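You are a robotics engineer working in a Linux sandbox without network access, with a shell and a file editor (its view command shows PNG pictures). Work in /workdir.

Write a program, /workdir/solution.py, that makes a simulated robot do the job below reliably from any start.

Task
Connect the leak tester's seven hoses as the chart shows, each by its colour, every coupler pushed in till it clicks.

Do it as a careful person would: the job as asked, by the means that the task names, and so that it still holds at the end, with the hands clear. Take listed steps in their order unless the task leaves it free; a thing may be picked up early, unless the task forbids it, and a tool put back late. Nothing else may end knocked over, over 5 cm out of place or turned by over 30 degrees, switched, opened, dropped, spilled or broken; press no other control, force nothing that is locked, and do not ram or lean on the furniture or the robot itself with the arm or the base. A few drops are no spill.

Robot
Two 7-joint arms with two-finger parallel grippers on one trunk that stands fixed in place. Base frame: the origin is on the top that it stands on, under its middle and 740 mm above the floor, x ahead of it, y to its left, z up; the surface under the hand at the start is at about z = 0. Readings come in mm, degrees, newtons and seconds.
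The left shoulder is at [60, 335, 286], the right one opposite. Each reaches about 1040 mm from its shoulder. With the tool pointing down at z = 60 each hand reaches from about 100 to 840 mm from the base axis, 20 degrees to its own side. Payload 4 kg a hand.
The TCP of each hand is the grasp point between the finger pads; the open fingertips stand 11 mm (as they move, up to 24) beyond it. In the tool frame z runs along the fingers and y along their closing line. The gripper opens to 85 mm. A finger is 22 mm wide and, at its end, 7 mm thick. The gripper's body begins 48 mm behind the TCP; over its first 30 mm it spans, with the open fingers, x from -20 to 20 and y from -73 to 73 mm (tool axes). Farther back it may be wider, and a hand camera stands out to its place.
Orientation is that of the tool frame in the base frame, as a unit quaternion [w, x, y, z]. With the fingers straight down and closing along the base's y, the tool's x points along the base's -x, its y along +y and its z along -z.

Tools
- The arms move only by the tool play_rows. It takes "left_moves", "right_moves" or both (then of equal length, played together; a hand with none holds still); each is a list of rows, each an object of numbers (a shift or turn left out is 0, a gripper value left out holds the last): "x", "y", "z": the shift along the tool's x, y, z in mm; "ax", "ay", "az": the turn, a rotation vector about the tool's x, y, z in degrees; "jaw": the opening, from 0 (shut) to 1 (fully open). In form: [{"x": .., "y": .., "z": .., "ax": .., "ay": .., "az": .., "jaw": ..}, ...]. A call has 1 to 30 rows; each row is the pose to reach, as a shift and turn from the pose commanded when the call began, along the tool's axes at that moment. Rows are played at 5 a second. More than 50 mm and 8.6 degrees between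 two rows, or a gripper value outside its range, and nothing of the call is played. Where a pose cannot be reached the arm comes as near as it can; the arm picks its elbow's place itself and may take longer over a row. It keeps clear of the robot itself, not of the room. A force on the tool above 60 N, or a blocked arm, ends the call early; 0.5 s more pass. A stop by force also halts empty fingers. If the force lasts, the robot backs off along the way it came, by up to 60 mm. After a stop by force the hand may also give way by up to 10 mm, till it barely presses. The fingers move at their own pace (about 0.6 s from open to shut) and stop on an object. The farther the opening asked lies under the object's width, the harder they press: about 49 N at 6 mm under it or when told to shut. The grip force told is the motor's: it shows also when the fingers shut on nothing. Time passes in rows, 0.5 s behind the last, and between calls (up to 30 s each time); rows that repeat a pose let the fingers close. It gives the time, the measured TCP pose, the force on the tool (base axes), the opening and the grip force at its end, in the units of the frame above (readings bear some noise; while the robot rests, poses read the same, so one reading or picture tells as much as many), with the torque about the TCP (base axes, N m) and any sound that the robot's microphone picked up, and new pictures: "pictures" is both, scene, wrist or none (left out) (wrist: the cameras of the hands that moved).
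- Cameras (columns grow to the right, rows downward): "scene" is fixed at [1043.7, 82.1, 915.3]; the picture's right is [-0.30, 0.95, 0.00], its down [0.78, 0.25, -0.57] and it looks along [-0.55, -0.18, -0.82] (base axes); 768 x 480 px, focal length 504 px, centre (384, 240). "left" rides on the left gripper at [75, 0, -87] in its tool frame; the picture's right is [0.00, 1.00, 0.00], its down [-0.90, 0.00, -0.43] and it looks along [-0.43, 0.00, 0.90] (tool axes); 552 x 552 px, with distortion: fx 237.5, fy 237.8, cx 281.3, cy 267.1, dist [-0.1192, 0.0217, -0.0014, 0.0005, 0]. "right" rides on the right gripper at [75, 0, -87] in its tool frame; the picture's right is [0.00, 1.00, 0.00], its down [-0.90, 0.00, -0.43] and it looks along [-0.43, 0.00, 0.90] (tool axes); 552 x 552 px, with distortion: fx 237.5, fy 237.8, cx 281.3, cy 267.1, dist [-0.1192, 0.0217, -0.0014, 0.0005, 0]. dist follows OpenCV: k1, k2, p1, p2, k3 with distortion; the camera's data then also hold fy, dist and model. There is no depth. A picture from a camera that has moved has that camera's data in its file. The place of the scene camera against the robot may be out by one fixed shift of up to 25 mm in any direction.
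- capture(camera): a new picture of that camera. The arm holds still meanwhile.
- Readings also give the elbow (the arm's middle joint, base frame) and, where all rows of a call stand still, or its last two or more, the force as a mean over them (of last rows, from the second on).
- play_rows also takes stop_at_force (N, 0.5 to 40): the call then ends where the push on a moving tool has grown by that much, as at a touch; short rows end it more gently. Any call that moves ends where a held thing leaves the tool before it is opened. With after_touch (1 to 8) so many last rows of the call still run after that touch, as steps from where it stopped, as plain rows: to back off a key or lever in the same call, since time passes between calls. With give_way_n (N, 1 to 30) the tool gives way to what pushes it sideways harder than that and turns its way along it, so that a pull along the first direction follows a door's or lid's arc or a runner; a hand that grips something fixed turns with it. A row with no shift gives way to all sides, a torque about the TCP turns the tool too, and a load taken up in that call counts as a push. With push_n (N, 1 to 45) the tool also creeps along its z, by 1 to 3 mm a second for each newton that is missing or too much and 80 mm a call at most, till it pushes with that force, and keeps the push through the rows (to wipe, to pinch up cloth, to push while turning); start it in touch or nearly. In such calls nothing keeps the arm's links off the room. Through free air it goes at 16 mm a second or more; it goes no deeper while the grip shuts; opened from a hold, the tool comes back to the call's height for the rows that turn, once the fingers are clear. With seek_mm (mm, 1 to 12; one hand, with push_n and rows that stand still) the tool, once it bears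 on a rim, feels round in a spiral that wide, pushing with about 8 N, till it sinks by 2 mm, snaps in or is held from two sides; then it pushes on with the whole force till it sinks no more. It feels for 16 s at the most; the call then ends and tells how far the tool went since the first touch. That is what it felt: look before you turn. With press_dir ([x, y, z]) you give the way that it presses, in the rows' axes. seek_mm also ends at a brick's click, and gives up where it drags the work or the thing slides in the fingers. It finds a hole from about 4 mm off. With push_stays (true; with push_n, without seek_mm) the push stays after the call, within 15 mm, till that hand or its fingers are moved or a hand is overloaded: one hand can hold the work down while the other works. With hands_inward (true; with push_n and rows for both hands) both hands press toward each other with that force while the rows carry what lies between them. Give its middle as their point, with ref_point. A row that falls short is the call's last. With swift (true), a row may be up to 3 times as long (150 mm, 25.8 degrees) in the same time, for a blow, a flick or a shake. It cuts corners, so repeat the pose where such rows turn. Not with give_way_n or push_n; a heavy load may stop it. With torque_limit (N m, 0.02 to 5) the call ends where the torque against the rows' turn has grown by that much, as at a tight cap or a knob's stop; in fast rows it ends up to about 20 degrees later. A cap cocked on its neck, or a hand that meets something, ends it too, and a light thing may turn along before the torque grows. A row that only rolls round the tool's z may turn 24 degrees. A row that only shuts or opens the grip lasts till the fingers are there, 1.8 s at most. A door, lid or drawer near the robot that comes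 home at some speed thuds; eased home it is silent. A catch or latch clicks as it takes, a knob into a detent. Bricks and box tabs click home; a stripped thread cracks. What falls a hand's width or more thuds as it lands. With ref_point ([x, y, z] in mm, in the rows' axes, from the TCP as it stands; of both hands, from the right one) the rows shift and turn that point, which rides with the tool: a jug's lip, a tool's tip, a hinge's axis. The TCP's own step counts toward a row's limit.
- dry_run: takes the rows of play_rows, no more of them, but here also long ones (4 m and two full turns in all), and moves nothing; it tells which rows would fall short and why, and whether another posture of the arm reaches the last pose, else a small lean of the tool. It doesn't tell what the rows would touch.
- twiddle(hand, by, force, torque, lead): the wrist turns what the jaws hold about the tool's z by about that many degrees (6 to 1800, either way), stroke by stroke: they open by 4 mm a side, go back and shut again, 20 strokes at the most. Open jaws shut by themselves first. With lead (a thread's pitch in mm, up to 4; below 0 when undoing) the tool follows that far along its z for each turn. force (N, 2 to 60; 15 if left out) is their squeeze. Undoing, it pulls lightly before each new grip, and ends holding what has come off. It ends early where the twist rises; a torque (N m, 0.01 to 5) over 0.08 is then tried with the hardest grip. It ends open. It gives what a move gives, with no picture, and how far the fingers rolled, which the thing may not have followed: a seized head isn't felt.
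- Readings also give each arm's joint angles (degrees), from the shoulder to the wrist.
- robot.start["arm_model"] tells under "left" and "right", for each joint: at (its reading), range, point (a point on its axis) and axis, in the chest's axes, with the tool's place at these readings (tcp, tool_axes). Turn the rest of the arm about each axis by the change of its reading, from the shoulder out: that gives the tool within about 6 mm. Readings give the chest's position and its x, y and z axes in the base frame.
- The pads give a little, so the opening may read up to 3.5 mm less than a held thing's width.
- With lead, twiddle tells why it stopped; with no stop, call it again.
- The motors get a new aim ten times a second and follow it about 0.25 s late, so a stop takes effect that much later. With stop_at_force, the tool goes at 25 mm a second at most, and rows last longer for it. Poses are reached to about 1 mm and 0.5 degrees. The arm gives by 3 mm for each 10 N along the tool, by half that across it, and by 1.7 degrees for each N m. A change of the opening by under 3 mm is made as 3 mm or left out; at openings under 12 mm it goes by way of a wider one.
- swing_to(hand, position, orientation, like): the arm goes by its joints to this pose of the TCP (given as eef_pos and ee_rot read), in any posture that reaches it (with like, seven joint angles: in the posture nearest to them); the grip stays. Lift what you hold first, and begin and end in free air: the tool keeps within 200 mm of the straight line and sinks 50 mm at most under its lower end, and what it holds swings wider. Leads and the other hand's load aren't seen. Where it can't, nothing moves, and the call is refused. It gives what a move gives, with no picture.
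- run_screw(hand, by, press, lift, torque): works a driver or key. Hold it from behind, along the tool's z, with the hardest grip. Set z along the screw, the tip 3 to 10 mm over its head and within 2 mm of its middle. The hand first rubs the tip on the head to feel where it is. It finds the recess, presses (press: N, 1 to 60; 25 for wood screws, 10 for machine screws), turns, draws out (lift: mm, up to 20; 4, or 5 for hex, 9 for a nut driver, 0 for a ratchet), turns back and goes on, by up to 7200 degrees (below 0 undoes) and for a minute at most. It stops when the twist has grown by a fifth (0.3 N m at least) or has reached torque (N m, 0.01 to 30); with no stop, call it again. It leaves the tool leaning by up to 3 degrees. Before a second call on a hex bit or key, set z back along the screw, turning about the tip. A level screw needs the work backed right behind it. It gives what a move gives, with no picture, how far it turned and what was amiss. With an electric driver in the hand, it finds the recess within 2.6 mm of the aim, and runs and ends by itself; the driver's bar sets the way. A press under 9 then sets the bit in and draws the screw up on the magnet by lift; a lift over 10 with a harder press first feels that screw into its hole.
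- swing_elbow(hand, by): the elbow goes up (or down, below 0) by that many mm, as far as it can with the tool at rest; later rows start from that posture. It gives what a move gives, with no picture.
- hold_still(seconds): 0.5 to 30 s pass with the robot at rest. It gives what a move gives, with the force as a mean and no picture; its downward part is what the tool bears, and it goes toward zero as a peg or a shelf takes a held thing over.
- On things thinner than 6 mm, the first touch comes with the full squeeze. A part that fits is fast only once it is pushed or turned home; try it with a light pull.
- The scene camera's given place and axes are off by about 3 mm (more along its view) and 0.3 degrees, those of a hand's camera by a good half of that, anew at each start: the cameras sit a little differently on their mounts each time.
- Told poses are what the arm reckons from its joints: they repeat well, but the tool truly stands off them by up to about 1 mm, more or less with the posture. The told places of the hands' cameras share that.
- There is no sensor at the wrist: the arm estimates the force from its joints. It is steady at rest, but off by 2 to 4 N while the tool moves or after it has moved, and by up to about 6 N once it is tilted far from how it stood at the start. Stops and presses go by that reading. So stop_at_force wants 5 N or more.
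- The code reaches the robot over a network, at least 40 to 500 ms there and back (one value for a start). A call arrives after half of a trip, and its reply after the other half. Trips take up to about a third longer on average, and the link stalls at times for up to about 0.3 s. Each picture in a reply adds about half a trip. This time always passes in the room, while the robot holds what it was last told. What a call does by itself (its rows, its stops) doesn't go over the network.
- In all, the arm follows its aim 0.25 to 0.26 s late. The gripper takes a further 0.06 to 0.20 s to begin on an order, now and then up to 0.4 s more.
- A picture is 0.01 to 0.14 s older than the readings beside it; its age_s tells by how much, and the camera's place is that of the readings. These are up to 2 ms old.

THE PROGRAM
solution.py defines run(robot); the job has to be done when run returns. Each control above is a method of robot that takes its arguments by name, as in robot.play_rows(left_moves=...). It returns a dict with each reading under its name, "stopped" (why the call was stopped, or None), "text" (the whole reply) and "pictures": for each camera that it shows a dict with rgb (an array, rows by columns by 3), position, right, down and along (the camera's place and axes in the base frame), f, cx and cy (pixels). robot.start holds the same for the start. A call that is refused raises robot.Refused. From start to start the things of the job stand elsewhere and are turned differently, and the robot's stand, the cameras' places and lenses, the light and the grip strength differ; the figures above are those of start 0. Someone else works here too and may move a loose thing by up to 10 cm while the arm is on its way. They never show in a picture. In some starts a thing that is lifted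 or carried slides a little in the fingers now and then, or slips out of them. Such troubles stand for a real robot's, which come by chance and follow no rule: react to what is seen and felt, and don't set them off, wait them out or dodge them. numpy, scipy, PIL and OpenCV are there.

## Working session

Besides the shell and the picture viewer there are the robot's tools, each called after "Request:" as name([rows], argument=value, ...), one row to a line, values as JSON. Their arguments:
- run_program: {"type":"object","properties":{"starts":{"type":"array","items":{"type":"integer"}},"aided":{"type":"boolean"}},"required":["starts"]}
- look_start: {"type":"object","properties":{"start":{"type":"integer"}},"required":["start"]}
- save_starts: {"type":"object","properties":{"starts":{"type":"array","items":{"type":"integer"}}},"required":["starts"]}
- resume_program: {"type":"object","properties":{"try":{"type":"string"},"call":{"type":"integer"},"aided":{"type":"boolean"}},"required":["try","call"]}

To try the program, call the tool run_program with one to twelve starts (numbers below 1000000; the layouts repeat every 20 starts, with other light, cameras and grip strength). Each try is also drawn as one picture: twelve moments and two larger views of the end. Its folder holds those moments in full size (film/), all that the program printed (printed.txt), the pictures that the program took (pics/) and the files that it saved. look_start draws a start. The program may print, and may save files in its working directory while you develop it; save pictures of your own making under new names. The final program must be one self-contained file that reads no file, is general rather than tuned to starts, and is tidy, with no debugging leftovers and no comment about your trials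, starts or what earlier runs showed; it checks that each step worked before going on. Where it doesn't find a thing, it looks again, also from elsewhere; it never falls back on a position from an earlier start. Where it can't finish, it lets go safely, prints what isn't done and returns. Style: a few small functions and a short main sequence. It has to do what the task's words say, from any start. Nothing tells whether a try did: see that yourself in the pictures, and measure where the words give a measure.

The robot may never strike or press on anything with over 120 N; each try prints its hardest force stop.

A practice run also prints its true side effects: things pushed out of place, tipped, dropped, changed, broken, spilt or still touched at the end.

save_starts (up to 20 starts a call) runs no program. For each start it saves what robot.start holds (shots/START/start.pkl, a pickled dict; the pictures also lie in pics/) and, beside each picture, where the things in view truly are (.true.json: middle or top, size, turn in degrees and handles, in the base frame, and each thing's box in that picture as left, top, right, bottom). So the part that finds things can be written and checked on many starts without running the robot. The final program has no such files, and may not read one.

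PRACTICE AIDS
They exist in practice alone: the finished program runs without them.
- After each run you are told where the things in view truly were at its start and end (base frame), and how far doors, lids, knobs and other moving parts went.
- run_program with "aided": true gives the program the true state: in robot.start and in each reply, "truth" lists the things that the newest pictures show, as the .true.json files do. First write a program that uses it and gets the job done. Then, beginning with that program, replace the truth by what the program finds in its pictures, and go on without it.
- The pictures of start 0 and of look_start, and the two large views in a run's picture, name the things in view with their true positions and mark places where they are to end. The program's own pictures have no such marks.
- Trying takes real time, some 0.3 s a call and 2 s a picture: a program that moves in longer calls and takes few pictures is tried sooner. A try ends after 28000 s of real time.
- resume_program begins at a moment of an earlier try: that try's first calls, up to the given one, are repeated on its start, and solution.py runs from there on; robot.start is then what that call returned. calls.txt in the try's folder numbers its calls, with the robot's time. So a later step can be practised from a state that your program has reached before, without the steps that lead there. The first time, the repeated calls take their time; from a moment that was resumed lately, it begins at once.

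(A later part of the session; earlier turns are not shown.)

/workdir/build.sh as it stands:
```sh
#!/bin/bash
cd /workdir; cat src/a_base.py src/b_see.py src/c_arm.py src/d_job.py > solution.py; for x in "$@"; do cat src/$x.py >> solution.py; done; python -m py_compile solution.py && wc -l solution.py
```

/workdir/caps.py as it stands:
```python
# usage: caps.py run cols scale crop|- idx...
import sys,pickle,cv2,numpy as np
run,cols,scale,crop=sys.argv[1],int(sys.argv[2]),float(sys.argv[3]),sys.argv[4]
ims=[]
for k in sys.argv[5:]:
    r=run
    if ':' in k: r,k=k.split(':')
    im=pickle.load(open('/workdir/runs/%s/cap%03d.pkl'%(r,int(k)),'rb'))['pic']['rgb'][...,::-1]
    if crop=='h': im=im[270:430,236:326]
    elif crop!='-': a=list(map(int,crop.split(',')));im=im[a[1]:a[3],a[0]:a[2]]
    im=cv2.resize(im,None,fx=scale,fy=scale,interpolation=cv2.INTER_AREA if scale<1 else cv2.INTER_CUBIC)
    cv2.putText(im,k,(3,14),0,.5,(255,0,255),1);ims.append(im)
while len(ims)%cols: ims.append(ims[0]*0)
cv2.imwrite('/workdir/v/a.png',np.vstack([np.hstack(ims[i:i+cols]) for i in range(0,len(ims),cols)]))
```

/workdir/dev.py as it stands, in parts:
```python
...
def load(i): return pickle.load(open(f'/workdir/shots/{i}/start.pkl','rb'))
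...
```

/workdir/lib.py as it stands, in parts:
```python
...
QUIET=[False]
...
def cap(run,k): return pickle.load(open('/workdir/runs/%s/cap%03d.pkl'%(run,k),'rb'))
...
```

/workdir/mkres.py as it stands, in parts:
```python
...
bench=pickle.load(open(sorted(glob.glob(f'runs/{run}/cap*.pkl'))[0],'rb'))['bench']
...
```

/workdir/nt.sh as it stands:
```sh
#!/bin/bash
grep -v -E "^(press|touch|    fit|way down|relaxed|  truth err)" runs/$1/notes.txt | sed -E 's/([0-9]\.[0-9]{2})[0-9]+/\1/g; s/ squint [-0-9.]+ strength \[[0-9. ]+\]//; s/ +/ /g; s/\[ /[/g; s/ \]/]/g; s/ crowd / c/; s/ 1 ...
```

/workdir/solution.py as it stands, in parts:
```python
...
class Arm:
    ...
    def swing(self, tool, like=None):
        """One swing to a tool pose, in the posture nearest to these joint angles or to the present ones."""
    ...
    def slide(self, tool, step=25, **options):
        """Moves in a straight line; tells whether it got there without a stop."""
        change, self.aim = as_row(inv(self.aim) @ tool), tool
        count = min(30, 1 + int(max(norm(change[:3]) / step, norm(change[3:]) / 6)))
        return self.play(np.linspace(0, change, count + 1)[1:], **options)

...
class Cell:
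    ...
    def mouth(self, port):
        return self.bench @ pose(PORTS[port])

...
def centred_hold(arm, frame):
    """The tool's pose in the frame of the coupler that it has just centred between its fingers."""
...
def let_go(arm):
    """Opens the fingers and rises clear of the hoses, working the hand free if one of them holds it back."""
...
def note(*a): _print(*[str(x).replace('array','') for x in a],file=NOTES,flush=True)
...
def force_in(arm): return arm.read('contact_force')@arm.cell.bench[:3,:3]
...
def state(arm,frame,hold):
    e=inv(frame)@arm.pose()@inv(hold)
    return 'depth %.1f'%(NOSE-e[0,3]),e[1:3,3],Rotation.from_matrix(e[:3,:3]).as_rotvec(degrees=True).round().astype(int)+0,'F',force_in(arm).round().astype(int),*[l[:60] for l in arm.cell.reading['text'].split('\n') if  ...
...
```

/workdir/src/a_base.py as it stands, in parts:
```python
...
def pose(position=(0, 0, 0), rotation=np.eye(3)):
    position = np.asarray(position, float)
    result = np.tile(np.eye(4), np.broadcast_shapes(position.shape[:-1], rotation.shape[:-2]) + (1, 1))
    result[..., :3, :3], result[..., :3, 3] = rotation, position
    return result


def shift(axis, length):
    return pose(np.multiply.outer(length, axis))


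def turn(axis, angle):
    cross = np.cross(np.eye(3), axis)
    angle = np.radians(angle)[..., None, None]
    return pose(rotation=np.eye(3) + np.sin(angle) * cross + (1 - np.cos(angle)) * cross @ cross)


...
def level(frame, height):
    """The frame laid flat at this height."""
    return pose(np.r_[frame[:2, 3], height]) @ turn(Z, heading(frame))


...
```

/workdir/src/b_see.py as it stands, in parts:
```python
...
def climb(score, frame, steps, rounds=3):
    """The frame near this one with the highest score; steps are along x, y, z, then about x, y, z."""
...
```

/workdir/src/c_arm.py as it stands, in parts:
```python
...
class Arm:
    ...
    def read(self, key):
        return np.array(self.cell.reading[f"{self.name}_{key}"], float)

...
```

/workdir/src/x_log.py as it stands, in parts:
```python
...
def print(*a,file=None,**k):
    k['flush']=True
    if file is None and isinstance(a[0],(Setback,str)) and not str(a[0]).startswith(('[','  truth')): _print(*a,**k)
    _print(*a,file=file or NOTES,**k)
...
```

View /workdir/v/a.png

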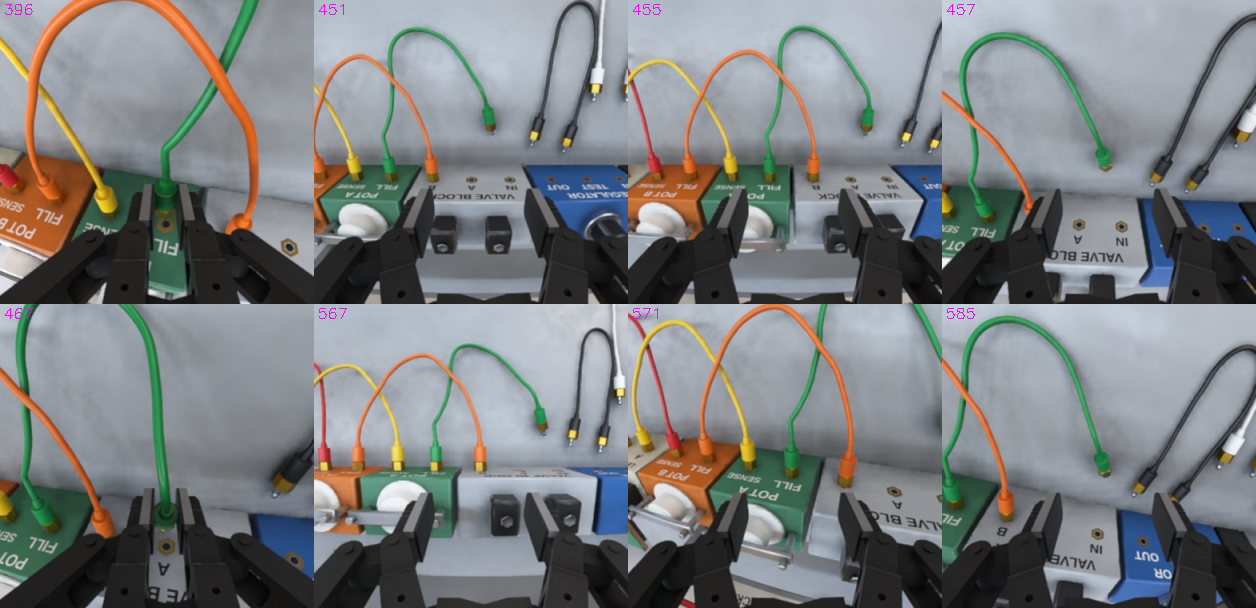

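```bash
cd /workdir && ./nt.sh 025_start57 v | grep "== orange" | sed -n '2,5p;20,23p' | cut -c1-260; echo; ./nt.sh 025_start60 v | grep "== yellow" | sed -n 1,3p | cut -c1-420; grep -n -i -E "leant|limit" runs/025_start60/log.txt | cut -c1-330 | head -5
```

```text
== orange 0|[239,243] [85 490 29]y42t8|p 10 r [22.3 13.2] [0 0 10 1] c4.7|[245] hover [0.5 0.2] -1 0.74|slid [-0.2 0.1 -0.] [1.2 1.2 1.]|[250] hover [-5.7 -3.2] 3 0.54|shut [-1.9 -0.3 0.5] 15.2|draw 25 -20 [3.4 0.]|lay down 120 472 25 2.7|!! the hose is caught
== orange 1|[263,267] [82 484 37]y45t-4|p 10 r [18.2 10.5] [0 0 10 -2] c0.6|[269] hover [1. 0.8] 1 0.51|slid [-24.5 1.2 4.6] [-0.9 -2.5 0.8]|[274] hover [27.2 2.9] -6 0.22|shut [26.5 -3. -5.] 14.8|lay down 120 457 25 7.5|!! the coupler regrip
== orange 2|[285,289] [153 526 8]y-65|p 10 r [16.3 5.] [0 0 10 0] c0|p 10 Sr [6.3 2.4] [0 0 10 1] c0|shut [-0. -0.9 -0.6] 3.9|lay down 135 481 -25 3.7|!! the coupler regrip
== orange 3|[303,307] [146 519 8]y-65|p 10 r [15.8 3.6] [0 0 10 0] c0|[309] hover [0.3 -0.2] 2 0.38|shut [-0.3 -0.3 -0.] 3.1|lay down 135 473 -25 3.5|!! the coupler regrip
== orange 18|[607,611] [87 458 8]y-8|p 10 r [12.5 5.3] [0 -4 10 0] c0|[613] hover [-1.5 -1.] -3 0.56|shut [0.1 0. 0.6] 16.8|draw 25 0 [0. 0.]|[626] port [6.1 0.] 0.97|lay down 105 520 0 3.6|!! the coupler bears on the rim
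== orange 19|[650,654] [106 516 8]y-27|p 10 r [16.3 5.3] [0 0 10 0] c0.7|p 10 Sr [6.9 4.6] [155 0 20 3] c0|[656] [658] [660] plan 7 78 r [32.9 3.4] [0 8 10 0] c0|[662] hover [0. 0.] -29 0|!! something is in the fingers' way
== orange 20|[670,674] [106 516 8]y-28|p 10 r [12.2 5.4] [0 0 5 0] c0.4|[676] hover [-1.2 -3.] -11 0.44|shut [0.1 0.3 -0.3] 16.8|draw 25 0 [0. 0.]|[688] port [6.1 0.9] 0.59|lay down 90 521 0 4.5|!! the coupler bears on the rim
== orange 21|[715,719] [96 517 8]y-22|p 10 r [14.1 5.2] [0 4 10 0] c0.5|[721] hover [-1. -1.9] -4 0.38|shut [-0.2 -0.6 0.] 16.8|draw 25 0 [0. 0.]|[732] port [5.1 1.3] 0.91|lay down 90 521 0 4.3|!! the coupler does not find the hole

== yellow 0|[97,101] [92 587 8]y13 [112 563 8]y54|p 9 r [21.7 17.4] [0 4 0 0] c8.7|p 12 l [15.7 inf] [0 0 0 -1] c0.4|[103] hover [0.8 0.2] -1 0.65|shut [0.2 0. -0.3] 15.4|draw 25 -20 [4.4 0.]|lay down 75 443 0 4|caught [-1.8 -2.7 -0.7] [-17.2 -18.4 -4.2]|caught [-1.1 -1. -1.3] [-19.2 -6.9 -13.1]|caught [1.7 36.3 -11.5] [-3.6 32.8 -6.]|caught [-0.2 -1.8 -1.2] [-10.1 -9.7 -11.2]|caught [-1.6 -0.3 -0.3] [-29.1 9.1 -3.7]
== yellow 1|!! the right arm was stopped: stopped (right hand): the held thing left the tool
== yellow 2|!! the right arm was stopped: stopped (right hand): the force on the tool passed its limit at 61 N
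155:155 swing r 346.5 [ 58.8 522.3 125.1] [ 50  46  21  76 -24  43 -65] [ -1.9  17.5 -12.2] 12.2 stopped (right hand): the force on the tool passed its limit at 61 N ( []
156:156 swing r 348.5 [ 78.7 521.4 119.4] [ 34  48   6  72 -24  48 -58] [ -5.2  16.5 -13.2] 12.2 stopped (right hand): the force on the tool passed its limit at 64 N ( []
157:157 swing r 350.3 [ 81.8 521.2 115.2] [ 28  50   0  70 -24  50 -56] [-4.8 13.8 -8.9] 12.2 stopped (right hand): the force on the tool passed its limit at 63 N ( []
240:240 play_ l 559.5 [145.  567.4  45.5] [ 27  66   6  43  -1  73 -33] [-3.9  4.1 -0.3] 4.5 stopped in row 12 (left hand): the force on the tool changed by as muc ['the left upper arm leant on something, up to 52 N', 'hardest press of base, trunk or arm so far: 49 N']
241:241 play_ l 561.0 [148.8 569.5  39.5] [ 27  66   6  44  -2  71 -33] [-4.5  4.  -0.1] 4.5  ['the left upper arm leant on something, up to 55 N', 'hardest press of base, trunk or arm so far: 55 N']
```

```bash
cd /workdir && sed -n '108,160p' runs/025_start60/log.txt | cut -c1-175 | sed -E 's/ +/ /g; s/stopped in row/row/; s/the force on the tool/F/'; sed -n '232,248p' runs/025_start60/log.txt | cut -c1-250 | sed -E 's/ +/ /g; s/stopped in row/row/; s/the force on the tool/F/; s/hardest.*//'
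```

```text
108 play_ r 250.2 [121.1 571.9 32.4] [ 33 72 0 31 -2 73 -65] [-3.6 0.7 -1.9] 15.4 []
109 play_ r 253.9 [120.4 572.3 105.6] [ 33 69 0 24 -2 83 -65] [-3.4 -0.7 -3.7] 15.4 []
110 swing r 255.6 [108.8 554.9 105.1] [ 34 62 0 41 -2 72 -68] [-1.1 1.4 -3.6] 15.4 []
111 swing r 257.0 [ 94.9 538.9 105.2] [ 37 57 6 52 -8 64 -68] [-2.9 4.1 -4.6] 15.4 []
112 swing r 258.6 [ 81.6 524.8 102.3] [ 43 54 18 62 -20 58 -64] [-2.2 9.8 -6.2] 15.4 []
113 swing r 259.9 [ 67.9 514.1 100.9] [ 48 51 24 70 -27 52 -62] [ -1.8 24. -14.3] 15.4 []
114 play_ r 263.7 [ 67.9 513.8 100.7] [ 48 51 24 70 -27 52 -62] [ -1.9 23.3 -14.1] 15.4 []
115 play_ r 265.6 [ 65.6 511.8 91.2] [ 49 52 24 71 -27 51 -62] [-1.6 11.8 -7.3] 15.4 row 3 (right hand): F changed by as muc []
116 play_ r 269.0 [ 67.4 511. 35.9] [ 47 56 21 74 -29 44 -60] [-1.7 5.6 6.4] 15.4 []
117 play_ r 272.2 [ 69.1 512.8 40.7] [ 47 56 22 72 -28 46 -60] [-2.7 0.9 0.3] 30.1 []
118 play_ r 275.3 [ 65.5 502.1 74. ] [ 48 52 23 74 -27 47 -61] [-1.9 4.1 -3.4] 30.4 row 3 (right hand): F changed by as muc []
119 play_ r 277.5 [ 65.9 503.3 74. ] [ 48 52 23 74 -27 47 -61] [-1.8 -2.7 -0.7] 60.2 []
120 play_ r 279.2 [ 64.2 490.1 71.7] [ 49 51 24 78 -30 46 -68] [-2.3 4.3 -2.2] 60.8 row 3 (right hand): F changed by as muc []
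121 play_ r 280.8 [ 63.7 492.7 80.6] [ 50 50 25 77 -29 47 -69] [-1.6 4.5 -4.8] 60.8 row 1 (right hand): F changed by as muc []
122 play_ r 283.2 [ 63.8 493.6 79.6] [ 50 50 25 76 -30 47 -70] [-1.1 -1. -1.3] 85.1 []
123 play_ r 285.2 [ 52.3 483.7 70.5] [ 52 50 27 80 -33 45 -80] [-1.2 3.7 -3.5] 85.1 row 3 (right hand): F changed by as muc []
124 play_ r 287.0 [ 48.6 485.9 82.2] [ 52 50 28 79 -32 47 -81] [-1.9 5.7 -4.8] 85.1 row 1 (right hand): F changed by as muc []
125 play_ r 288.5 [ 48.2 502.3 86.8] [ 52 50 27 78 -33 45 -80] [ 1.7 36.3 -11.5] 13.1 []
126 play_ r 290.6 [ 28.9 510.6 79.3] [ 55 52 29 75 -33 48 -87] [ 3.2 9.7 -2.6] 10.9 []
127 play_ r 292.3 [ 32.8 513.7 91.8] [ 55 51 29 74 -33 48 -88] [ 0.8 6.7 -4.5] 10.2 row 2 (right hand): F changed by as muc []
128 play_ r 294.5 [ 33.2 515.9 93.2] [ 55 51 29 74 -33 48 -88] [-0.2 -1.8 -1.2] 59.5 []
129 play_ r 296.0 [ 32.2 496.5 80.6] [ 53 50 25 79 -30 45 -75] [-0. 5.2 -2.4] 60.2 []
130 play_ r 297.8 [ 34.9 497.6 91.7] [ 54 49 26 77 -29 47 -76] [ 1. 5.9 -4.7] 60.2 row 2 (right hand): F changed by as muc []
131 play_ r 300.4 [ 36.5 498.7 89.5] [ 53 50 26 77 -29 47 -76] [-1.6 -0.3 -0.3] 84.8 []
132 play_ r 302.1 [ 29. 492.9 85.3] [ 54 49 26 78 -28 46 -74] [ 1.7 3. -5.6] 84.8 row 2 (right hand): F changed by as muc []
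133 play_ r 303.6 [ 32.8 492.4 89.3] [ 54 50 26 77 -27 48 -75] [-0.2 4. -5.4] 84.8 row 1 (right hand): F changed by as muc []
134 play_ r 305.4 [ 36.2 507.5 92.9] [ 54 50 26 76 -27 45 -75] [ 5.8 36. -13.4] 13.1 []
135 play_ r 307.6 [ 39.7 515.6 86.1] [ 54 52 28 72 -30 50 -84] [-2.2 4.3 -2.6] 10.2 []
136 play_ r 309.4 [ 40.4 517.7 98.9] [ 54 51 28 72 -29 50 -84] [-1. 5.9 -3.9] 10.9 row 2 (right hand): F changed by as muc []
137 play_ r 311.9 [ 40.1 519.7 99.5] [ 54 52 28 71 -29 51 -84] [-1.9 -3.2 -2.3] 60.5 []
138 play_ r 313.6 [ 36.4 510.6 88.3] [ 52 51 24 74 -25 47 -68] [-0.7 -1.8 0.1] 60.5 []
139 play_ r 315.5 [ 38.2 508.8 101.4] [ 52 50 24 73 -24 50 -69] [ 1.4 2.5 -4.5] 60.8 row 2 (right hand): F changed by as muc []
140 play_ r 318.1 [ 39.5 509.6 98.8] [ 52 50 24 72 -24 50 -69] [-1.1 0.6 -1.6] 85.1 []
141 play_ r 319.7 [ 36.1 523.3 89. ] [ 50 51 18 71 -19 48 -50] [ 3.8 -0.9 2.3] 85.8 []
142 play_ r 321.4 [ 36.9 518.6 96.1] [ 50 51 19 70 -18 50 -51] [ 1.1 0.7 -2.5] 84.8 row 2 (right hand): F changed by as muc []
143 play_ r 323.0 [ 35.4 522.4 98.2] [ 50 51 19 70 -18 48 -50] [ 1.2 8.8 -2.9] 10.9 []
144 play_ r 324.6 [ 33.6 533.9 91.9] [ 50 53 20 67 -20 51 -56] [-0.2 -4. -0.1] 10.2 []
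145 play_ r 326.6 [ 36.4 531.4 112.2] [ 50 51 20 67 -19 52 -56] [-0.8 2.6 -4. ] 10.2 row 2 (right hand): F changed by as muc []
146 play_ r 329.0 [ 37.6 531.9 110.9] [ 51 51 21 66 -19 52 -57] [-2. -1.7 -4.6] 59.5 []
147 play_ r 330.8 [ 22.7 514.9 95.2] [ 54 51 23 72 -22 49 -67] [-0.2 1.2 -3.8] 60.2 []
148 play_ r 332.6 [ 26.9 513.8 104.7] [ 54 50 24 71 -22 51 -68] [ 0.3 4.6 -5.5] 60.2 row 2 (right hand): F changed by as muc []
149 play_ r 334.7 [ 27.3 513.8 101.5] [ 54 51 24 70 -22 52 -69] [ 0. 1.8 -3.7] 84.8 []
150 play_ r 336.4 [ 42.9 514.5 88.8] [ 52 51 23 72 -22 49 -67] [-1.1 -1.9 -1.5] 85.1 []
151 play_ r 338.5 [ 42.3 511.5 106.2] [ 52 50 24 70 -22 52 -68] [-1.6 1.9 -3.6] 84.8 row 2 (right hand): F changed by as muc []
152 play_ r 340.1 [ 40.2 521.1 107.3] [ 52 50 23 70 -22 50 -67] [ -0.6 24.5 -10.8] 12.8 []
153 play_ r 342.3 [ 43.8 528.5 101.6] [ 54 53 29 68 -28 53 -90] [-1.1 4.5 0.1] 8.3 []
154 swing r 344.1 [ 47.8 527.5 123.2] [ 52 49 26 70 -27 50 -80] [-0.8 11.7 -5.6] 11.2 stopped (right hand): the held thing left the tool; the commanded pose []
155 swing r 346.5 [ 58.8 522.3 125.1] [ 50 46 21 76 -24 43 -65] [ -1.9 17.5 -12.2] 12.2 stopped (right hand): F passed its limit at 61 N ( []
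156 swing r 348.5 [ 78.7 521.4 119.4] [ 34 48 6 72 -24 48 -58] [ -5.2 16.5 -13.2] 12.2 stopped (right hand): F passed its limit at 64 N ( []
157 swing r 350.3 [ 81.8 521.2 115.2] [ 28 50 0 70 -24 50 -56] [-4.8 13.8 -8.9] 12.2 stopped (right hand): F passed its limit at 63 N ( []
158 swing r 351.8 [ 87.2 514.8 117.1] [ 27 51 -1 68 -24 54 -57] [-16.4 46.9 -27.5] 14.7 []
159 captu r 351.8 [ 87.2 514.8 117.1] [ 27 51 -1 68 -24 54 -57] [-16.4 46.9 -27.5] 14.7 
160 play_ r 354.5 [ 43.9 526.9 127.9] [ 47 50 14 65 -9 55 -80] [ 0.5 10.1 -9.1] 11.5 row 4 (right hand): the arm was blocked; the commanded pose []
232 play_ l 542.0 [ 67.3 639. 26.3] [ 21 63 12 55 -9 66 -57] [1.1 1.4 0.4] 30.1 []
233 play_ l 543.4 [ 67.5 624.3 26. ] [ 22 62 12 57 -9 65 -58] [-0.2 1.3 -0.5] 30.1 []
234 play_ l 544.8 [ 67.3 612.9 27.2] [ 23 61 11 60 -8 64 -55] [ 1. 6.4 -2.6] 30.1 []
235 play_ l 546.3 [ 66.4 614.1 28.8] [ 23 60 11 61 -9 63 -57] [-1.1 0.9 -0.9] 30.1 row 3 (left hand): F changed by as much []
236 captu l 546.3 [ 66.4 614.1 28.8] [ 23 60 11 61 -9 63 -57] [-1.1 0.9 -0.9] 30.1 
237 play_ l 548.6 [ 66.1 614.3 29.7] [ 23 60 11 61 -9 63 -58] [2. 1.3 0.1] 30.1 row 4 (left hand): F changed by as much []
238 play_ l 550.0 [ 66.4 613.9 28.2] [ 23 60 12 60 -9 63 -59] [-0.8 1.5 -1.7] 4.5 []
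239 play_ l 554.1 [ 67. 614.3 44.8] [ 23 59 12 60 -9 65 -59] [-0.5 0.6 -2.4] 4.5 []
240 play_ l 559.5 [145. 567.4 45.5] [ 27 66 6 43 -1 73 -33] [-3.9 4.1 -0.3] 4.5 row 12 (left hand): F changed by as muc ['the left upper arm leant on something, up to 52 N', '
241 play_ l 561.0 [148.8 569.5 39.5] [ 27 66 6 44 -2 71 -33] [-4.5 4. -0.1] 4.5 ['the left upper arm leant on something, up to 55 N', '
242 play_ l 563.4 [147.6 570.9 38.7] [ 27 66 6 44 -1 70 -33] [-0.9 1.5 -2. ] 30.4 ['the left upper arm leant on something, up to 54 N', '
243 play_ l 567.0 [145.9 567.3 93.5] [ 27 64 6 39 -2 79 -33] [-5.9 6.2 -4.9] 31.4 ['the left upper arm leant on something, up to 17 N', '
244 play_ l 569.6 [143.5 569.1 90.6] [ 27 64 5 39 -2 79 -33] [-0.3 1.4 -0.8] 60.5 ['
245 play_ l 571.8 [144. 569.3 114.8] [ 27 63 5 37 -2 82 -33] [-2.9 2.8 -4.6] 60.8 row 2 (left hand): F changed by as much ['
246 play_ l 573.3 [138. 557.5 101.2] [ 27 61 4 43 0 77 -24] [-1.2 2.5 -1.4] 60.8 ['
247 play_ l 574.9 [134.7 562.2 116.2] [ 26 61 3 41 0 80 -23] [-3.5 8. -7.3] 60.8 ['
248 play_ l 575.8 [134.8 562. 116. ] [ 26 61 3 41 0 80 -23] [-3.6 8. -7.1] 60.8 ['
```

```bash
cd /workdir && python caps.py 025_start60 4 .8 80,30,472,380 99 103 025_start57:241 025_start57:609 025_start57:613 025_start57:626 025_start57:676 025_start57:688
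```

```text
(no output)
```

View /workdir/v/a.png

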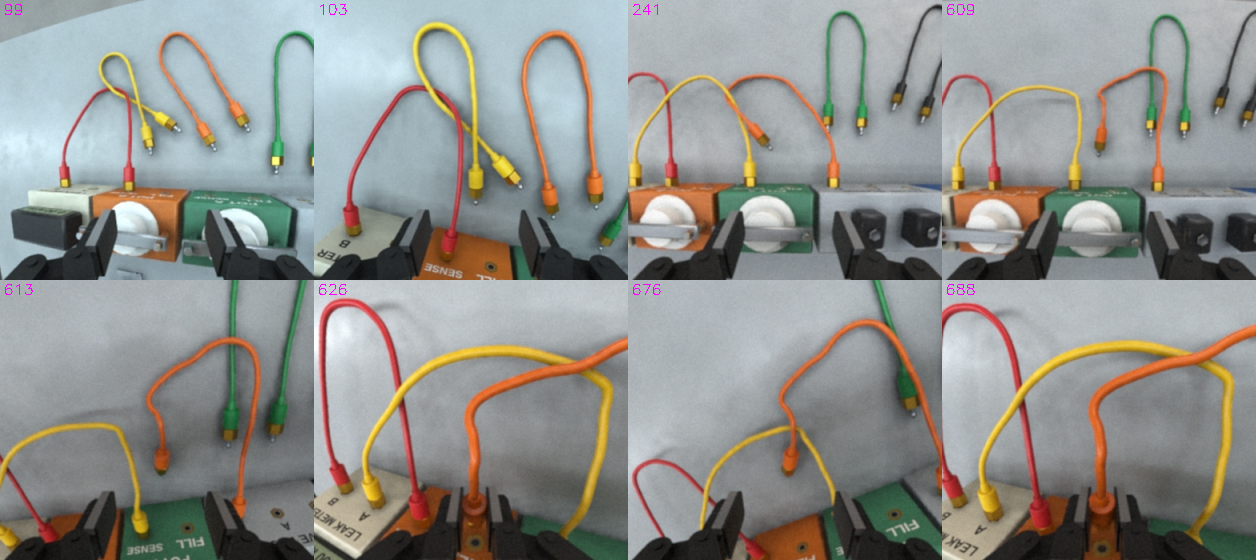

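```bash
cd /workdir && mkdir -p old/src_v7 && cp src/*.py old/src_v7/ && cat lib.py | head -30; nproc; cat > blocks.py <<'EOF'
import re,glob,pickle,numpy as np
def blocks(*runs):
    for d in sorted(sum((glob.glob('/workdir/runs/'+a+'*') for a in runs),[])):
        plugged=set();squint={}
        for n,blk in enumerate(open(d+'/notes.txt').read().split('== ')[1:]):
            col,tries=blk.split()[:2]
            r=next((c for k,c in (('PLUGGED','P'),('HAULED','H'),('haul ','X'),('UNPLUG','U'),('on the rim','b'),('not clicked','n'),('not go home','N'),('another grip','r'),('not shut','e'),("fingers' way",'w'),('the hole','h'),('slipped','s'),('in sight','v'),('no longer','m'),('is caught','c'),('out of reach','o'),('was stopped','!')) if k in blk),'?')
            sv=re.findall(r'\[(\d+)\] \[(\d+)\] \[(\d+)\] found(.*)',blk)
            hv=re.findall(r'\[(\d+)\] hover \[\s*(\S+)\s+(\S+?)\s*\] (\S+) (\S+)',blk)
            plans=re.findall(r'plan (\d+) (\d+) (\w) \[\s*(\S+)\s+(\S+?)\s*\] \[([^]]*)\] crowd (\S+)',blk)
            touches=re.findall(r'touch (\S+) (\S+) depth (\S+) \[\s*(\S+)\s+(\S+?)\s*\]',blk)
            yield dict(d=d,n=n,col=col,tries=int(tries),r=r,sv=sv,hv=hv,plans=plans,touches=np.array(touches,float),plugged=set(plugged),blk=blk)
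            m=re.search(r'PLUGGED (\d+)',blk)
            if m: plugged.add(int(m[1]))
            m=re.search(r'UNPLUG (\d+)',blk)
            if m: plugged.discard(int(m[1]))
EOF
python - <<'EOF'
import sys;sys.path.insert(0,'/workdir')
from blocks import *
from collections import Counter,defaultdict
o=defaultdict(Counter)
for b in blocks('022','025'):
    p=[x for x in b['plans']]
    if not p or any(x[1]!='180' for x in p): continue
    c=[float(x[6]) for x in p]
    if len(p)==2 and abs(c[0]-c[1])>1:
        m=re.search(r'PLUGGED (\d+)',b['blk'])
        if not m: print('amb',b['d'][-11:],b['n'],b['r'],c); continue
        c=[float(x[6]) for x in p if x[0]==m[1]]
    o[int(np.digitize(c[0],[.5,1,2,3,5,8]))][b['r']]+=1
for k in sorted(o): print([0,.5,1,2,3,5,8][k],dict(o[k]))
EOF
```

```text
import pickle,time,types,glob,sys
exec(''.join(open(f'/workdir/src/{n}.py').read() for n in ('a_base','b_see','c_arm','d_job')))
np.set_printoptions(precision=1,suppress=True,linewidth=170)
from dev import load,save,pic
def true_frames(truth):
    out=[]
    for t in truth or []:
        if 'coupler' in t['name']:
            f=pose(t['centre'])@turn(Z,t['yaw']-90)@shift(X,11)
            out.append((t['name'].split()[0],f,t.get('tilt')))
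    return out
def yaw(f): return np.degrees(np.arctan2(f[1,0],f[0,0]))
QUIET=[False]
def note(*a):
    if not QUIET[0]: print(*[str(x).replace('array','') for x in a])
yaw_of=yaw
def cap(run,k): return pickle.load(open('/workdir/runs/%s/cap%03d.pkl'%(run,k),'rb'))
note_fit=lambda *a:None
def hv(run,k,pl=()):
    S=cap(run,k);return HandView(S['pic'],S['bench'],pl)
class _R:
    def __init__(s,i): s.start=load(i)
def mk(i,bench=None):
    c=Cell(_R(i%20));c.bench=pickle.load(open('/workdir/benches.pkl','rb'))[i%20] if bench is None else bench;return c
2
amb 022_start35 4 n [0.0, 7.6]
amb 022_start44 11 h [0.1, 3.2]
amb 025_start60 3 c [8.7, 0.4]
amb 025_start60 9 w [5.9, 8.0]
amb 025_start60 11 r [3.7, 7.6]
amb 025_start60 13 c [0.0, 15.7]
amb 025_start60 16 r [0.0, 2.7]
amb 025_start60 21 r [4.8, 6.0]
amb 025_start67 11 n [0.0, 6.7]
0 {'P': 277, 'c': 4, 'n': 12, 'h': 12, 'r': 20, 'e': 5, 'b': 23, 'w': 1, 'm': 1, '?': 1}
0.5 {'P': 23, 'n': 3, 'r': 3, 'h': 2}
1 {'P': 12, 'e': 1, 'c': 1, 'w': 1, 'r': 2}
2 {'P': 5, 'c': 1, 'r': 3, 'b': 1, 'h': 1}
3 {'P': 4, 'r': 3, 'c': 5, 'w': 2, 'h': 1}
5 {'c': 1, 'r': 1, 'b': 1}
8 {'P': 3, 'r': 2, 'w': 3, 'c': 1}
```

```bash
cd /workdir && cat > u1.py <<'EOF'
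from lib import *
from blocks import blocks,re
import multiprocessing as mp
QUIET[0]=True
def resting(frames,t):
    t=np.asarray(t,float);r=np.radians(t)
    h=np.maximum(8*np.cos(r)+25*np.sin(r),3*np.cos(r)+37*np.sin(r))
    return shift(Z,h-8)@frames@turn(Y,-t)
def job(b):
    run=b['d'].split('/')[-1]
    s=b['sv'][-1];k=int(b['hv'][0][0]);S=cap(run,k);B=S['bench']
    fs=[B@pose(list(map(float,m[:3])))@turn(Z,float(m[3]))@turn(Y,-float(m[4] or 0)) for m in re.findall(r'\[\s*(-?\d+)\s+(-?\d+)\s+(-?\d+)\]y(-?\d+)(?:t(-?\d+))?',s[3])]
    if not fs: return None
    f=min(fs,key=lambda f:norm((inv(S['tool'])@f)[:2,3]))
    V=[hv(run,int(i),b['plugged']) for i in s[:3]];H=hv(run,k,b['plugged'])
    out=dict(run=run,n=b['n'],r=b['r'],col=b['col'],f=inv(B)@f,touch=b['touches'],k=k)
    for name,views in (('s',V),('j',V+[H]),('h',[H])):
        sc=partial(match,views,b['col']);res=[]
        for t in (0,8,16,24,32):
            g,v=climb(lambda fr:sc(resting(fr,t)),level(f,8),(2,2,0,0,0,5));res.append(v)
        out[name]=np.array(res)
    g,v=climb(partial(match,V+[H,H],b['col']),f,(2,2,4,0,8,6));out['free']=(g[2,3],np.degrees(np.arcsin(g[2,0])),v)
    return out
if __name__=='__main__':
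    bs=[b for b in blocks('025') if b['hv'] and len(b['touches']) and b['sv']]
    print(len(bs))
    with mp.Pool(2) as p: R=[r for r in p.map(job,bs) if r]
    pickle.dump(R,open('u1.pkl','wb'))
EOF
time OMP_NUM_THREADS=1 python u1.py; python - <<'EOF'
import pickle,numpy as np
R=pickle.load(open('/workdir/u1.pkl','rb'));T=np.array((0,8,16,24,32))
np.set_printoptions(precision=2,suppress=True)
from collections import Counter
for r0 in 'Pnbh':
    Q=[r for r in R if r['r']==r0 and r['f'][2,3]<8.5]
    print(r0,len(Q),*[(k,sorted(Counter(int(T[r[k].argmax()]) for r in Q).items())) for k in 'sjh'],sep='\n   ')
EOF
```

```text
210
P
   159
   ('s', [(0, 155), (8, 4)])
   ('j', [(0, 155), (8, 4)])
   ('h', [(0, 146), (8, 5), (16, 7), (32, 1)])
n
   8
   ('s', [(0, 6), (16, 2)])
   ('j', [(0, 6), (16, 2)])
   ('h', [(0, 6), (24, 1), (32, 1)])
b
   25
   ('s', [(0, 1), (8, 7), (16, 15), (24, 2)])
   ('j', [(0, 1), (8, 11), (16, 10), (24, 3)])
   ('h', [(0, 6), (8, 1), (24, 9), (32, 9)])
h
   12
   ('s', [(0, 1), (16, 10), (24, 1)])
   ('j', [(0, 1), (8, 2), (16, 8), (24, 1)])
   ('h', [(0, 2), (8, 1), (16, 1), (24, 1), (32, 7)])
real	4m12.247s
user	7m39.122s
sys	0m6.270s
```

```bash
cd /workdir && cat > u2.py <<'EOF'
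from lib import *
from blocks import blocks,re
import multiprocessing as mp
QUIET[0]=True
OUTLINE=np.array([(-37,3),(-25,8),(7,8),(15,3)])
def resting(frames):
    rise=frames[...,2,:1]
    return shift(Z,(OUTLINE[:,1]*np.sqrt(1-rise**2)-OUTLINE[:,0]*rise).max(-1)-frames[...,2,3])@frames
tilt=lambda g:np.degrees(np.arcsin(g[2,0]))
def job(b):
    run=b['d'].split('/')[-1]
    s=b['sv'][-1];k=int(b['hv'][0][0]);S=cap(run,k);B=S['bench']
    fs=[B@pose(list(map(float,m[:3])))@turn(Z,float(m[3]))@turn(Y,-float(m[4] or 0)) for m in re.findall(r'\[\s*(-?\d+)\s+(-?\d+)\s+(-?\d+)\]y(-?\d+)(?:t(-?\d+))?',s[3])]
    if not fs: return None
    f=min(fs,key=lambda f:norm((inv(S['tool'])@f)[:2,3]))
    V=[hv(run,int(i),b['plugged']) for i in s[:3]];H=hv(run,k,b['plugged'])
    out=dict(run=run,n=b['n'],r=b['r'],col=b['col'],f=inv(B)@f,touch=b['touches'],k=k)
    for name,views in (('s',V),('j',V+[H,H])):
        sc=partial(match,views,b['col'])
        fr,vf=climb(sc,f,(2,2,4,0,8,6))
        fl,v0=climb(sc,level(fr,8),(1,1,0,0,0,3))
        g,v=climb(lambda x:sc(resting(x)),fl,(1,1,0,0,10,3));g=resting(g)
        out[name]=np.array([v0,tilt(g),v/v0,tilt(fr),fr[2,3],vf/v0])
    return out
if __name__=='__main__':
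    bs=[b for b in blocks('025') if b['hv'] and len(b['touches']) and b['sv']]
    with mp.Pool(2) as p: R=[r for r in p.map(job,bs) if r]
    pickle.dump(R,open('u2.pkl','wb'))
EOF
time OMP_NUM_THREADS=1 python u2.py; python - <<'EOF'
import pickle,numpy as np
R=pickle.load(open('/workdir/u2.pkl','rb'))
np.set_printoptions(precision=2,suppress=True,linewidth=170)
Q=[r for r in R if r['r']=='P' and r['f'][2,3]<8.5]
for k in 'sj':
    A=np.array([r[k] for r in Q]);print(k);print(np.percentile(A,[0,5,50,95,98,100],axis=0))
seen=set()
for r in R:
    if (r['r']!='P' or r['s'][2]>1.015 or r['f'][2,3]>8.5):
        key=(r['run'],r['col'],r['r'],round(r['s'][1]/6))
        if key in seen: continue
        seen.add(key)
        print(r['run'][9:],r['n'],r['r'],r['col'][:3],'z%d'%r['f'][2,3],*['|t%d x%.2f free t%d z%d x%.2f'%tuple(r[k][1:]) for k in 'sj'],'hole z %.1f'%r['touch'][-1,4])
EOF
```

```text
s
[[  0.47 -20.     1.   -27.99   0.17   0.99]
 [  0.73  -7.5    1.   -16.     2.79   1.  ]
 [  0.81  -2.5    1.    -8.     5.96   1.02]
 [  0.9    0.     1.04  -2.     9.     1.09]
 [  0.91   0.     1.06   0.    11.     1.09]
 [  0.94   7.5    1.1    4.    13.     1.28]]
j
[[  0.39 -15.     1.   -27.99  -1.37   1.  ]
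 [  0.62 -10.     1.   -18.     1.99   1.01]
 [  0.75   0.     1.   -11.99   4.98   1.05]
 [  0.86   0.     1.09  -2.     8.83   1.16]
 [  0.87   0.     1.16   6.     9.7    1.22]
 [  0.88   0.     1.28  10.    12.     1.28]]
113 4 P yel z8 |t-4 x1.02 free t-4 z8 x1.02 |t-2 x1.01 free t-9 z4 x1.04 hole z -0.8
113 12 P gre z29 |t-27 x1.59 free t-35 z28 x2.60 |t-34 x1.69 free t-37 z26 x4.63 hole z -1.0
113 13 P bla z8 |t-7 x1.02 free t-11 z6 x1.04 |t-5 x1.02 free t-15 z5 x1.05 hole z -0.4
113 17 P blu z8 |t-7 x1.02 free t-10 z8 x1.03 |t-5 x1.03 free t-14 z5 x1.05 hole z -0.8
117 1 P red z8 |t-12 x1.06 free t-6 z13 x1.09 |t-14 x1.17 free t-7 z11 x1.19 hole z -4.6
117 5 P yel z8 |t-7 x1.04 free t-19 z4 x1.09 |t-7 x1.05 free t-15 z4 x1.12 hole z -0.9
117 15 P blu z8 |t-7 x1.04 free t-5 z8 x1.04 |t-4 x1.05 free t-11 z6 x1.05 hole z -4.2
117 16 b blu z8 |t19 x1.10 free t17 z14 x1.09 |t22 x1.16 free t9 z15 x1.11 hole z 3.6
117 17 n blu z8 |t2 x1.00 free t-3 z6 x0.99 |t-5 x1.01 free t0 z8 x1.01 hole z 0.1
53 3 P yel z8 |t-4 x1.02 free t-8 z6 x1.03 |t-2 x1.01 free t-13 z2 x1.07 hole z -0.9
53 16 n gre z8 |t0 x1.00 free t-8 z3 x1.04 |t0 x1.00 free t-6 z4 x1.05 hole z -1.1
57 1 P red z8 |t-7 x1.04 free t-5 z11 x1.05 |t-12 x1.19 free t-5 z12 x1.22 hole z -0.3
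57 3 P yel z8 |t-9 x1.08 free t-19 z5 x1.09 |t-12 x1.28 free t-13 z8 x1.28 hole z -0.5
57 25 b ora z8 |t12 x1.05 free t12 z12 x1.05 |t9 x1.03 free t10 z11 x1.03 hole z 4.2
57 28 h ora z8 |t17 x1.06 free t11 z14 x1.06 |t12 x1.07 free t9 z13 x1.07 hole z 5.5
57 30 h ora z8 |t12 x1.05 free t9 z13 x1.05 |t12 x1.09 free t3 z13 x1.13 hole z 4.3
57 37 P blu z8 |t-4 x1.02 free t-7 z7 x1.02 |t-9 x1.08 free t-9 z9 x1.08 hole z -1.6
57 38 b blu z8 |t17 x1.07 free t15 z15 x1.07 |t17 x1.10 free t17 z15 x1.09 hole z 3.6
57 39 P blu z8 |t7 x1.03 free t4 z11 x1.03 |t-2 x1.01 free t-5 z7 x1.01 hole z -0.6
60 24 b yel z8 |t-12 x1.07 free t5 z15 x1.10 |t-7 x1.04 free t1 z12 x1.06 hole z 4.9
60 27 P yel z8 |t-9 x1.09 free t-5 z11 x1.09 |t-12 x1.18 free t-17 z7 x1.19 hole z 0.5
62 5 P yel z8 |t-19 x1.10 free t-27 z2 x1.28 |t-12 x1.11 free t-27 z0 x1.26 hole z -1.1
62 10 b bla z8 |t-4 x1.01 free t-19 z3 x1.03 |t-2 x1.01 free t-15 z3 x1.03 hole z 2.2
64 10 P bla z19 |t14 x1.09 free t-6 z19 x1.30 |t-24 x1.46 free t-7 z16 x1.65 hole z 2.1
67 11 n yel z8 |t-4 x1.01 free t-13 z5 x1.03 |t-7 x1.04 free t-17 z5 x1.07 hole z -0.3
67 15 P ora z17 |t14 x1.07 free t4 z16 x1.17 |t-14 x1.23 free t2 z15 x1.35 hole z -0.8
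67 31 P bla z8 |t-4 x1.02 free t-17 z4 x1.07 |t0 x1.00 free t-17 z3 x1.09 hole z -1.2
73 5 P ora z8 |t-4 x1.02 free t-2 z9 x1.02 |t-7 x1.09 free t-1 z9 x1.08 hole z -1.6
73 8 h gre z19 |t29 x1.26 free t30 z21 x1.25 |t14 x1.06 free t18 z13 x1.07 hole z 4.9
73 11 b gre z8 |t17 x1.07 free t11 z17 x1.08 |t12 x1.06 free t12 z14 x1.06 hole z 4.1
73 14 h gre z8 |t17 x1.07 free t15 z18 x1.08 |t17 x1.09 free t11 z16 x1.11 hole z 4.5
73 17 b gre z8 |t22 x1.08 free t11 z19 x1.09 |t24 x1.19 free t7 z15 x1.15 hole z 4.8
73 31 b gre z8 |t9 x1.03 free t5 z13 x1.03 |t-2 x1.00 free t0 z9 x1.00 hole z 3.5
73 32 P bla z8 |t-7 x1.03 free t-13 z6 x1.04 |t-4 x1.03 free t-17 z5 x1.06 hole z -0.8
73 34 P whi z8 |t-4 x1.02 free t-4 z8 x1.02 |t-7 x1.05 free t-12 z8 x1.05 hole z -0.5
73 36 P blu z8 |t-7 x1.02 free t-8 z8 x1.02 |t-7 x1.02 free t-12 z7 x1.03 hole z -1.1
77 19 n ora z8 |t0 x1.00 free t0 z6 x1.00 |t-2 x1.00 free t-8 z5 x1.01 hole z -0.4
77 28 n blu z8 |t-2 x1.00 free t-1 z7 x1.00 |t-5 x1.01 free t-6 z8 x1.01 hole z 3.4
93 3 P yel z8 |t-4 x1.02 free t-11 z7 x1.03 |t-7 x1.03 free t-17 z3 x1.08 hole z 0.1
93 9 n ora z8 |t-2 x1.01 free t-6 z7 x1.01 |t0 x1.00 free t-8 z6 x1.01 hole z -1.2
93 11 h ora z8 |t0 x1.00 free t-6 z6 x1.00 |t0 x1.00 free t-3 z6 x1.01 hole z -0.7
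93 15 P bla z8 |t-7 x1.02 free t-14 z6 x1.04 |t-2 x1.01 free t-16 z4 x1.06 hole z -1.0
97 1 P red z8 |t-9 x1.05 free t-3 z13 x1.08 |t-9 x1.14 free t-7 z9 x1.14 hole z -0.3
97 3 P yel z8 |t-7 x1.05 free t-19 z4 x1.11 |t-7 x1.07 free t-19 z5 x1.12 hole z -0.7
97 9 b ora z8 |t14 x1.06 free t16 z13 x1.06 |t12 x1.11 free t11 z14 x1.10 hole z 4.1
97 14 h ora z8 |t17 x1.08 free t13 z14 x1.08 |t12 x1.06 free t11 z12 x1.05 hole z 4.9
97 16 b ora z8 |t17 x1.07 free t19 z14 x1.07 |t12 x1.16 free t7 z12 x1.16 hole z -0.8
97 17 h ora z8 |t14 x1.05 free t16 z13 x1.05 |t9 x1.05 free t7 z12 x1.05 hole z 4.9
97 24 h ora z17 |t-12 x1.05 free t1 z15 x1.13 |t-12 x1.13 free t-1 z13 x1.16 hole z 4.6
97 27 P ora z15 |t17 x1.12 free t18 z15 x1.12 |t14 x1.10 free t16 z14 x1.10 hole z -0.8
97 30 P bla z8 |t-5 x1.02 free t-9 z6 x1.02 |t0 x1.00 free t-16 z3 x1.05 hole z -1.7
97 34 P blu z8 |t-4 x1.02 free t-7 z6 x1.02 |t-7 x1.04 free t-9 z7 x1.05 hole z -2.2
97 35 n blu z8 |t19 x1.09 free t19 z16 x1.09 |t14 x1.07 free t11 z13 x1.08 hole z -0.9
97 40 P blu z8 |t4 x1.02 free t4 z10 x1.01 |t0 x1.00 free t1 z9 x1.00 hole z -0.6
real	5m14.195s
user	8m54.280s
sys	0m6.099s
```

```bash
cd /workdir && cat mkres.py src/x_resume.py; sed -n '/^648 /,/^664 /p' runs/025_start117/log.txt | cut -c1-120 | sed -E 's/ +/ /g'; grep -c . runs/025_start117/calls.txt; sed -n '648,653p' runs/025_start117/calls.txt | cut -c1-100; python - <<'EOF'
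import sys;sys.path.insert(0,'/workdir')
from blocks import *
from collections import Counter
c=Counter()
for b in blocks('022','025'):
    m=re.findall(r'press depth.* F \[\s*(\S+)\s+(\S+)\s+(\S+?)\s*\](.*?)(\d)\n',b['blk'])
    if m and 'snap' in m[-1][3]: c[int(m[-1][4])]+=1
    if m and b['r'] in 'nN': print(b['d'][-11:],b['n'],b['col'],re.findall(r'strength \[(\d+)',b['blk']),m[-1][:3],end=' | ')
print(c)
EOF
```

```text
# usage: mkres.py run call attempts [seed]  -> solution.py that resumes there (config inlined)
import sys,re,pickle,glob,os,json,base64,zlib
run,call,att=sys.argv[1],int(sys.argv[2]),int(sys.argv[3]);seed=int(sys.argv[4]) if len(sys.argv)>4 else 0
start=int(run.split('start')[1]);pl=[];last=0
for l in open(f'runs/{run}/notes.txt'):
    m=re.findall(r'^\[(\d+)\]',l)
    if m: last=int(m[0])
    if l.startswith('PLUGGED') and last<call: pl.append(int(l.split()[1]))
    if l.startswith('UNPLUG') and last<call: pl.remove(int(l.split()[1]))
bench=pickle.load(open(sorted(glob.glob(f'runs/{run}/cap*.pkl'))[0],'rb'))['bench']
first=pickle.load(open(f'shots/{start if os.path.exists(f"shots/{start}") else start%20}/start.pkl','rb'))
first={k:v for k,v in first.items() if k in('arm_model','chest position','chest axes')}
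cfg=dict(start=start,bench=bench.tolist(),plugged=pl,attempts=att,seed=seed,doubted=eval(sys.argv[5]) if len(sys.argv)>5 else [])
os.system('./build.sh x_log x_resume')
s=open('solution.py').read().replace("json.load(open('/workdir/resume.json'))",repr(cfg)).replace("pickle.load(open('/workdir/shots/%d/start.pkl'%(cfg['start']%20),'rb'))",repr(first))
s+='FIRST=%s\n'%os.environ.get('FIRST',0)
if os.environ.get('ONLY'): s=s.replace("    ATTEMPTS=cfg['attempts']","    ATTEMPTS=cfg['attempts'];Cell.unfinished=lambda c:[k for k in %r if not c.plugged.issuperset(CHART[k])]"%os.environ['ONLY'].split(','))
open('solution.py','w').write(s);print(pl)

def run(robot):
    import json
    cfg=json.load(open('/workdir/resume.json'))
    first=pickle.load(open('/workdir/shots/%d/start.pkl'%(cfg['start']%20),'rb'))
    class R:
        Refused=robot.Refused
        def __getattr__(s,n): return getattr(robot,n)
    r=R();r.start={**first,**{k:v for k,v in robot.start.items() if k!='pictures'}}
    cell=Cell(r);cell.bench=np.array(cfg['bench']);cell.plugged=set(cfg['plugged'])
    cell.random=np.random.default_rng(cfg['seed'])
    for arm in cell.arms: arm.parked=abs(arm.read('joint angles')[1]+5)<2
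    global ATTEMPTS,CHART
    ATTEMPTS=cfg['attempts']
    cell.doubted=set(cfg.get('doubted',[]))
    connect_all(cell)
    print("not connected: %s"%cell.unfinished())

def note_first(): return Counter(dict.fromkeys(CHART,FIRST))
def note_scene(arm):
    p=arm.cell.call('capture',camera='scene')['pictures']['scene'];cv2.imwrite('scene%03d.png'%len(LOG),p['rgb'][...,::-1])
648 captu r 1196.6 [ 43.4 23.8 148. ] [ 20 12 1 132 -3 54 -63] [-2.8 0.9 0.5] 60.1 
649 play_ r 1198.4 [ 43.4 23.9 148.1] [ 20 12 1 132 -3 54 -63] [-2.8 0.9 0.6] 30.1 []
650 swing r 1199.7 [ 38.5 16.7 121. ] [ 20 16 0 135 -3 47 -63] [-1.9 -0.2 -0.2] 30.1 []
651 play_ r 1202.9 [27.9 -0.3 62.5] [ 20 26 0 143 -4 30 -62] [-3.2 1.2 0.8] 30.1 []
652 play_ r 1204.1 [27.9 -0.3 62.6] [ 20 26 0 143 -5 30 -62] [-3. 1.1 1.1] 15.5 []
653 swing r 1205.0 [27.9 -0.3 62.6] [ 19 26 0 143 -5 30 -62] [-2.8 1.2 1.1] 15.5 []
654 play_ r 1205.8 [27.8 -0.1 62.9] [ 20 26 0 143 -4 30 -62] [21.7 -5.9 1.5] 15.5 []
655 play_ r 1206.7 [27.4 -0.1 63. ] [ 21 26 0 143 -4 30 -63] [35.2 -7.6 1. ] 15.2 []
656 play_ r 1208.7 [27.4 -0.1 63. ] [ 21 26 0 143 -4 30 -63] [32.3 -6.7 0.7] 15.2 []
657 play_ r 1210.8 [26.4 -0.2 63. ] [ 21 26 0 143 -4 30 -62] [31.8 -7.2 2.3] 15.2 []
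658 play_ r 1212.8 [26.2 -0.1 62.9] [ 21 26 0 143 -4 30 -62] [28.2 -5.8 2.2] 15.2 []
659 play_ r 1214.8 [25.9 -0.2 63. ] [ 21 26 0 143 -4 30 -62] [27.8 -5.9 0.9] 15.2 []
660 play_ r 1216.9 [25.7 -0.2 63. ] [ 21 26 0 143 -4 30 -63] [28. -5.2 1.3] 15.2 []
661 swing r 1217.8 [25.7 -0.5 62.6] [ 20 26 0 143 -5 30 -62] [-0.1 1.1 1.7] 15.2 []
662 play_ r 1220.0 [25.9 -0.7 62.6] [ 20 26 0 143 -5 30 -61] [-7.6 1.5 1.6] 15.2 []
663 play_ r 1221.5 [25.9 -0.7 62.5] [ 20 26 0 143 -5 30 -61] [-1.3 0.6 1.8] 29.4 []
664 play_ r 1224.4 [ 38.4 15.3 117.8] [ 20 16 1 136 -3 46 -62] [-0.8 1.1 -0.1] 29.4 []
667
648 1196.8 s capture
649 1198.4 s play_rows
650 1199.7 s swing_to
651 1202.9 s play_rows
652 1204.1 s play_rows
653 1205.0 s swing_to
022_start32 2 red ['37'] ('24', '4', '-3') | 022_start33 9 green ['49'] ('25', '-2', '0') | 022_start34 3 blue ['39'] ('24', '-5', '-2') | 022_start35 4 yellow ['38'] ('25', '4', '-3') | 022_start37 16 orange ['51'] ('24', '-2', '1') | 022_start37 29 blue ['57'] ('19', '-1', '0') | 022_start37 35 orange ['56'] ('21', '-3', '2') | 022_start40 7 yellow ['49'] ('23', '1', '-1') | 022_start42 10 black ['48'] ('20', '-1', '-3') | 25_start117 17 blue ['54'] ('27', '-4', '-1') | 025_start53 16 green ['47'] ('22', '-2', '1') | 025_start67 11 yellow ['37'] ('25', '6', '-4') | 025_start77 19 orange ['47'] ('23', '0', '-3') | 025_start77 28 blue ['48'] ('27', '-5', '-6') | 025_start93 9 orange ['50', '52'] ('18', '1', '-6') | 025_start97 35 blue ['54'] ('8', '2', '-1') | 025_start97 36 blue ['55'] ('24', '-1', '5') | Counter({4: 164, 5: 96, 3: 57, 2: 11, 0: 2, 1: 1})
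```

```bash
cd /workdir && python mkres.py 025_start117 652 1 && cat >> solution.py <<'EOF'

def connect_all(cell):
    arm=cell.arms[1];mouth=cell.mouth(0)
    hold=centred_hold(arm,mouth@pose((26,-4,0)))
    note('start',*state(arm,mouth,hold),arm.read('finger_force'))
    for k in range(16):
        arm.slide(pose(-(4 if k<2 else 1.5)*mouth[:3,0])@arm.aim)
        note('push',*state(arm,mouth,hold),'T',arm.read('wrist_torque')@cell.bench[:3,:3],'lead %.1f'%norm((arm.aim-arm.pose())[:3,3]))
        if cell.clicks or norm(force_in(arm))>57: break
    arm.swing(arm.pose())
    let_go(arm)
EOF
```

```text
1157 solution.py
[11, 13, 12, 9, 7, 10, 8, 6, 5, 4, 1, 3, 2, 0]
```

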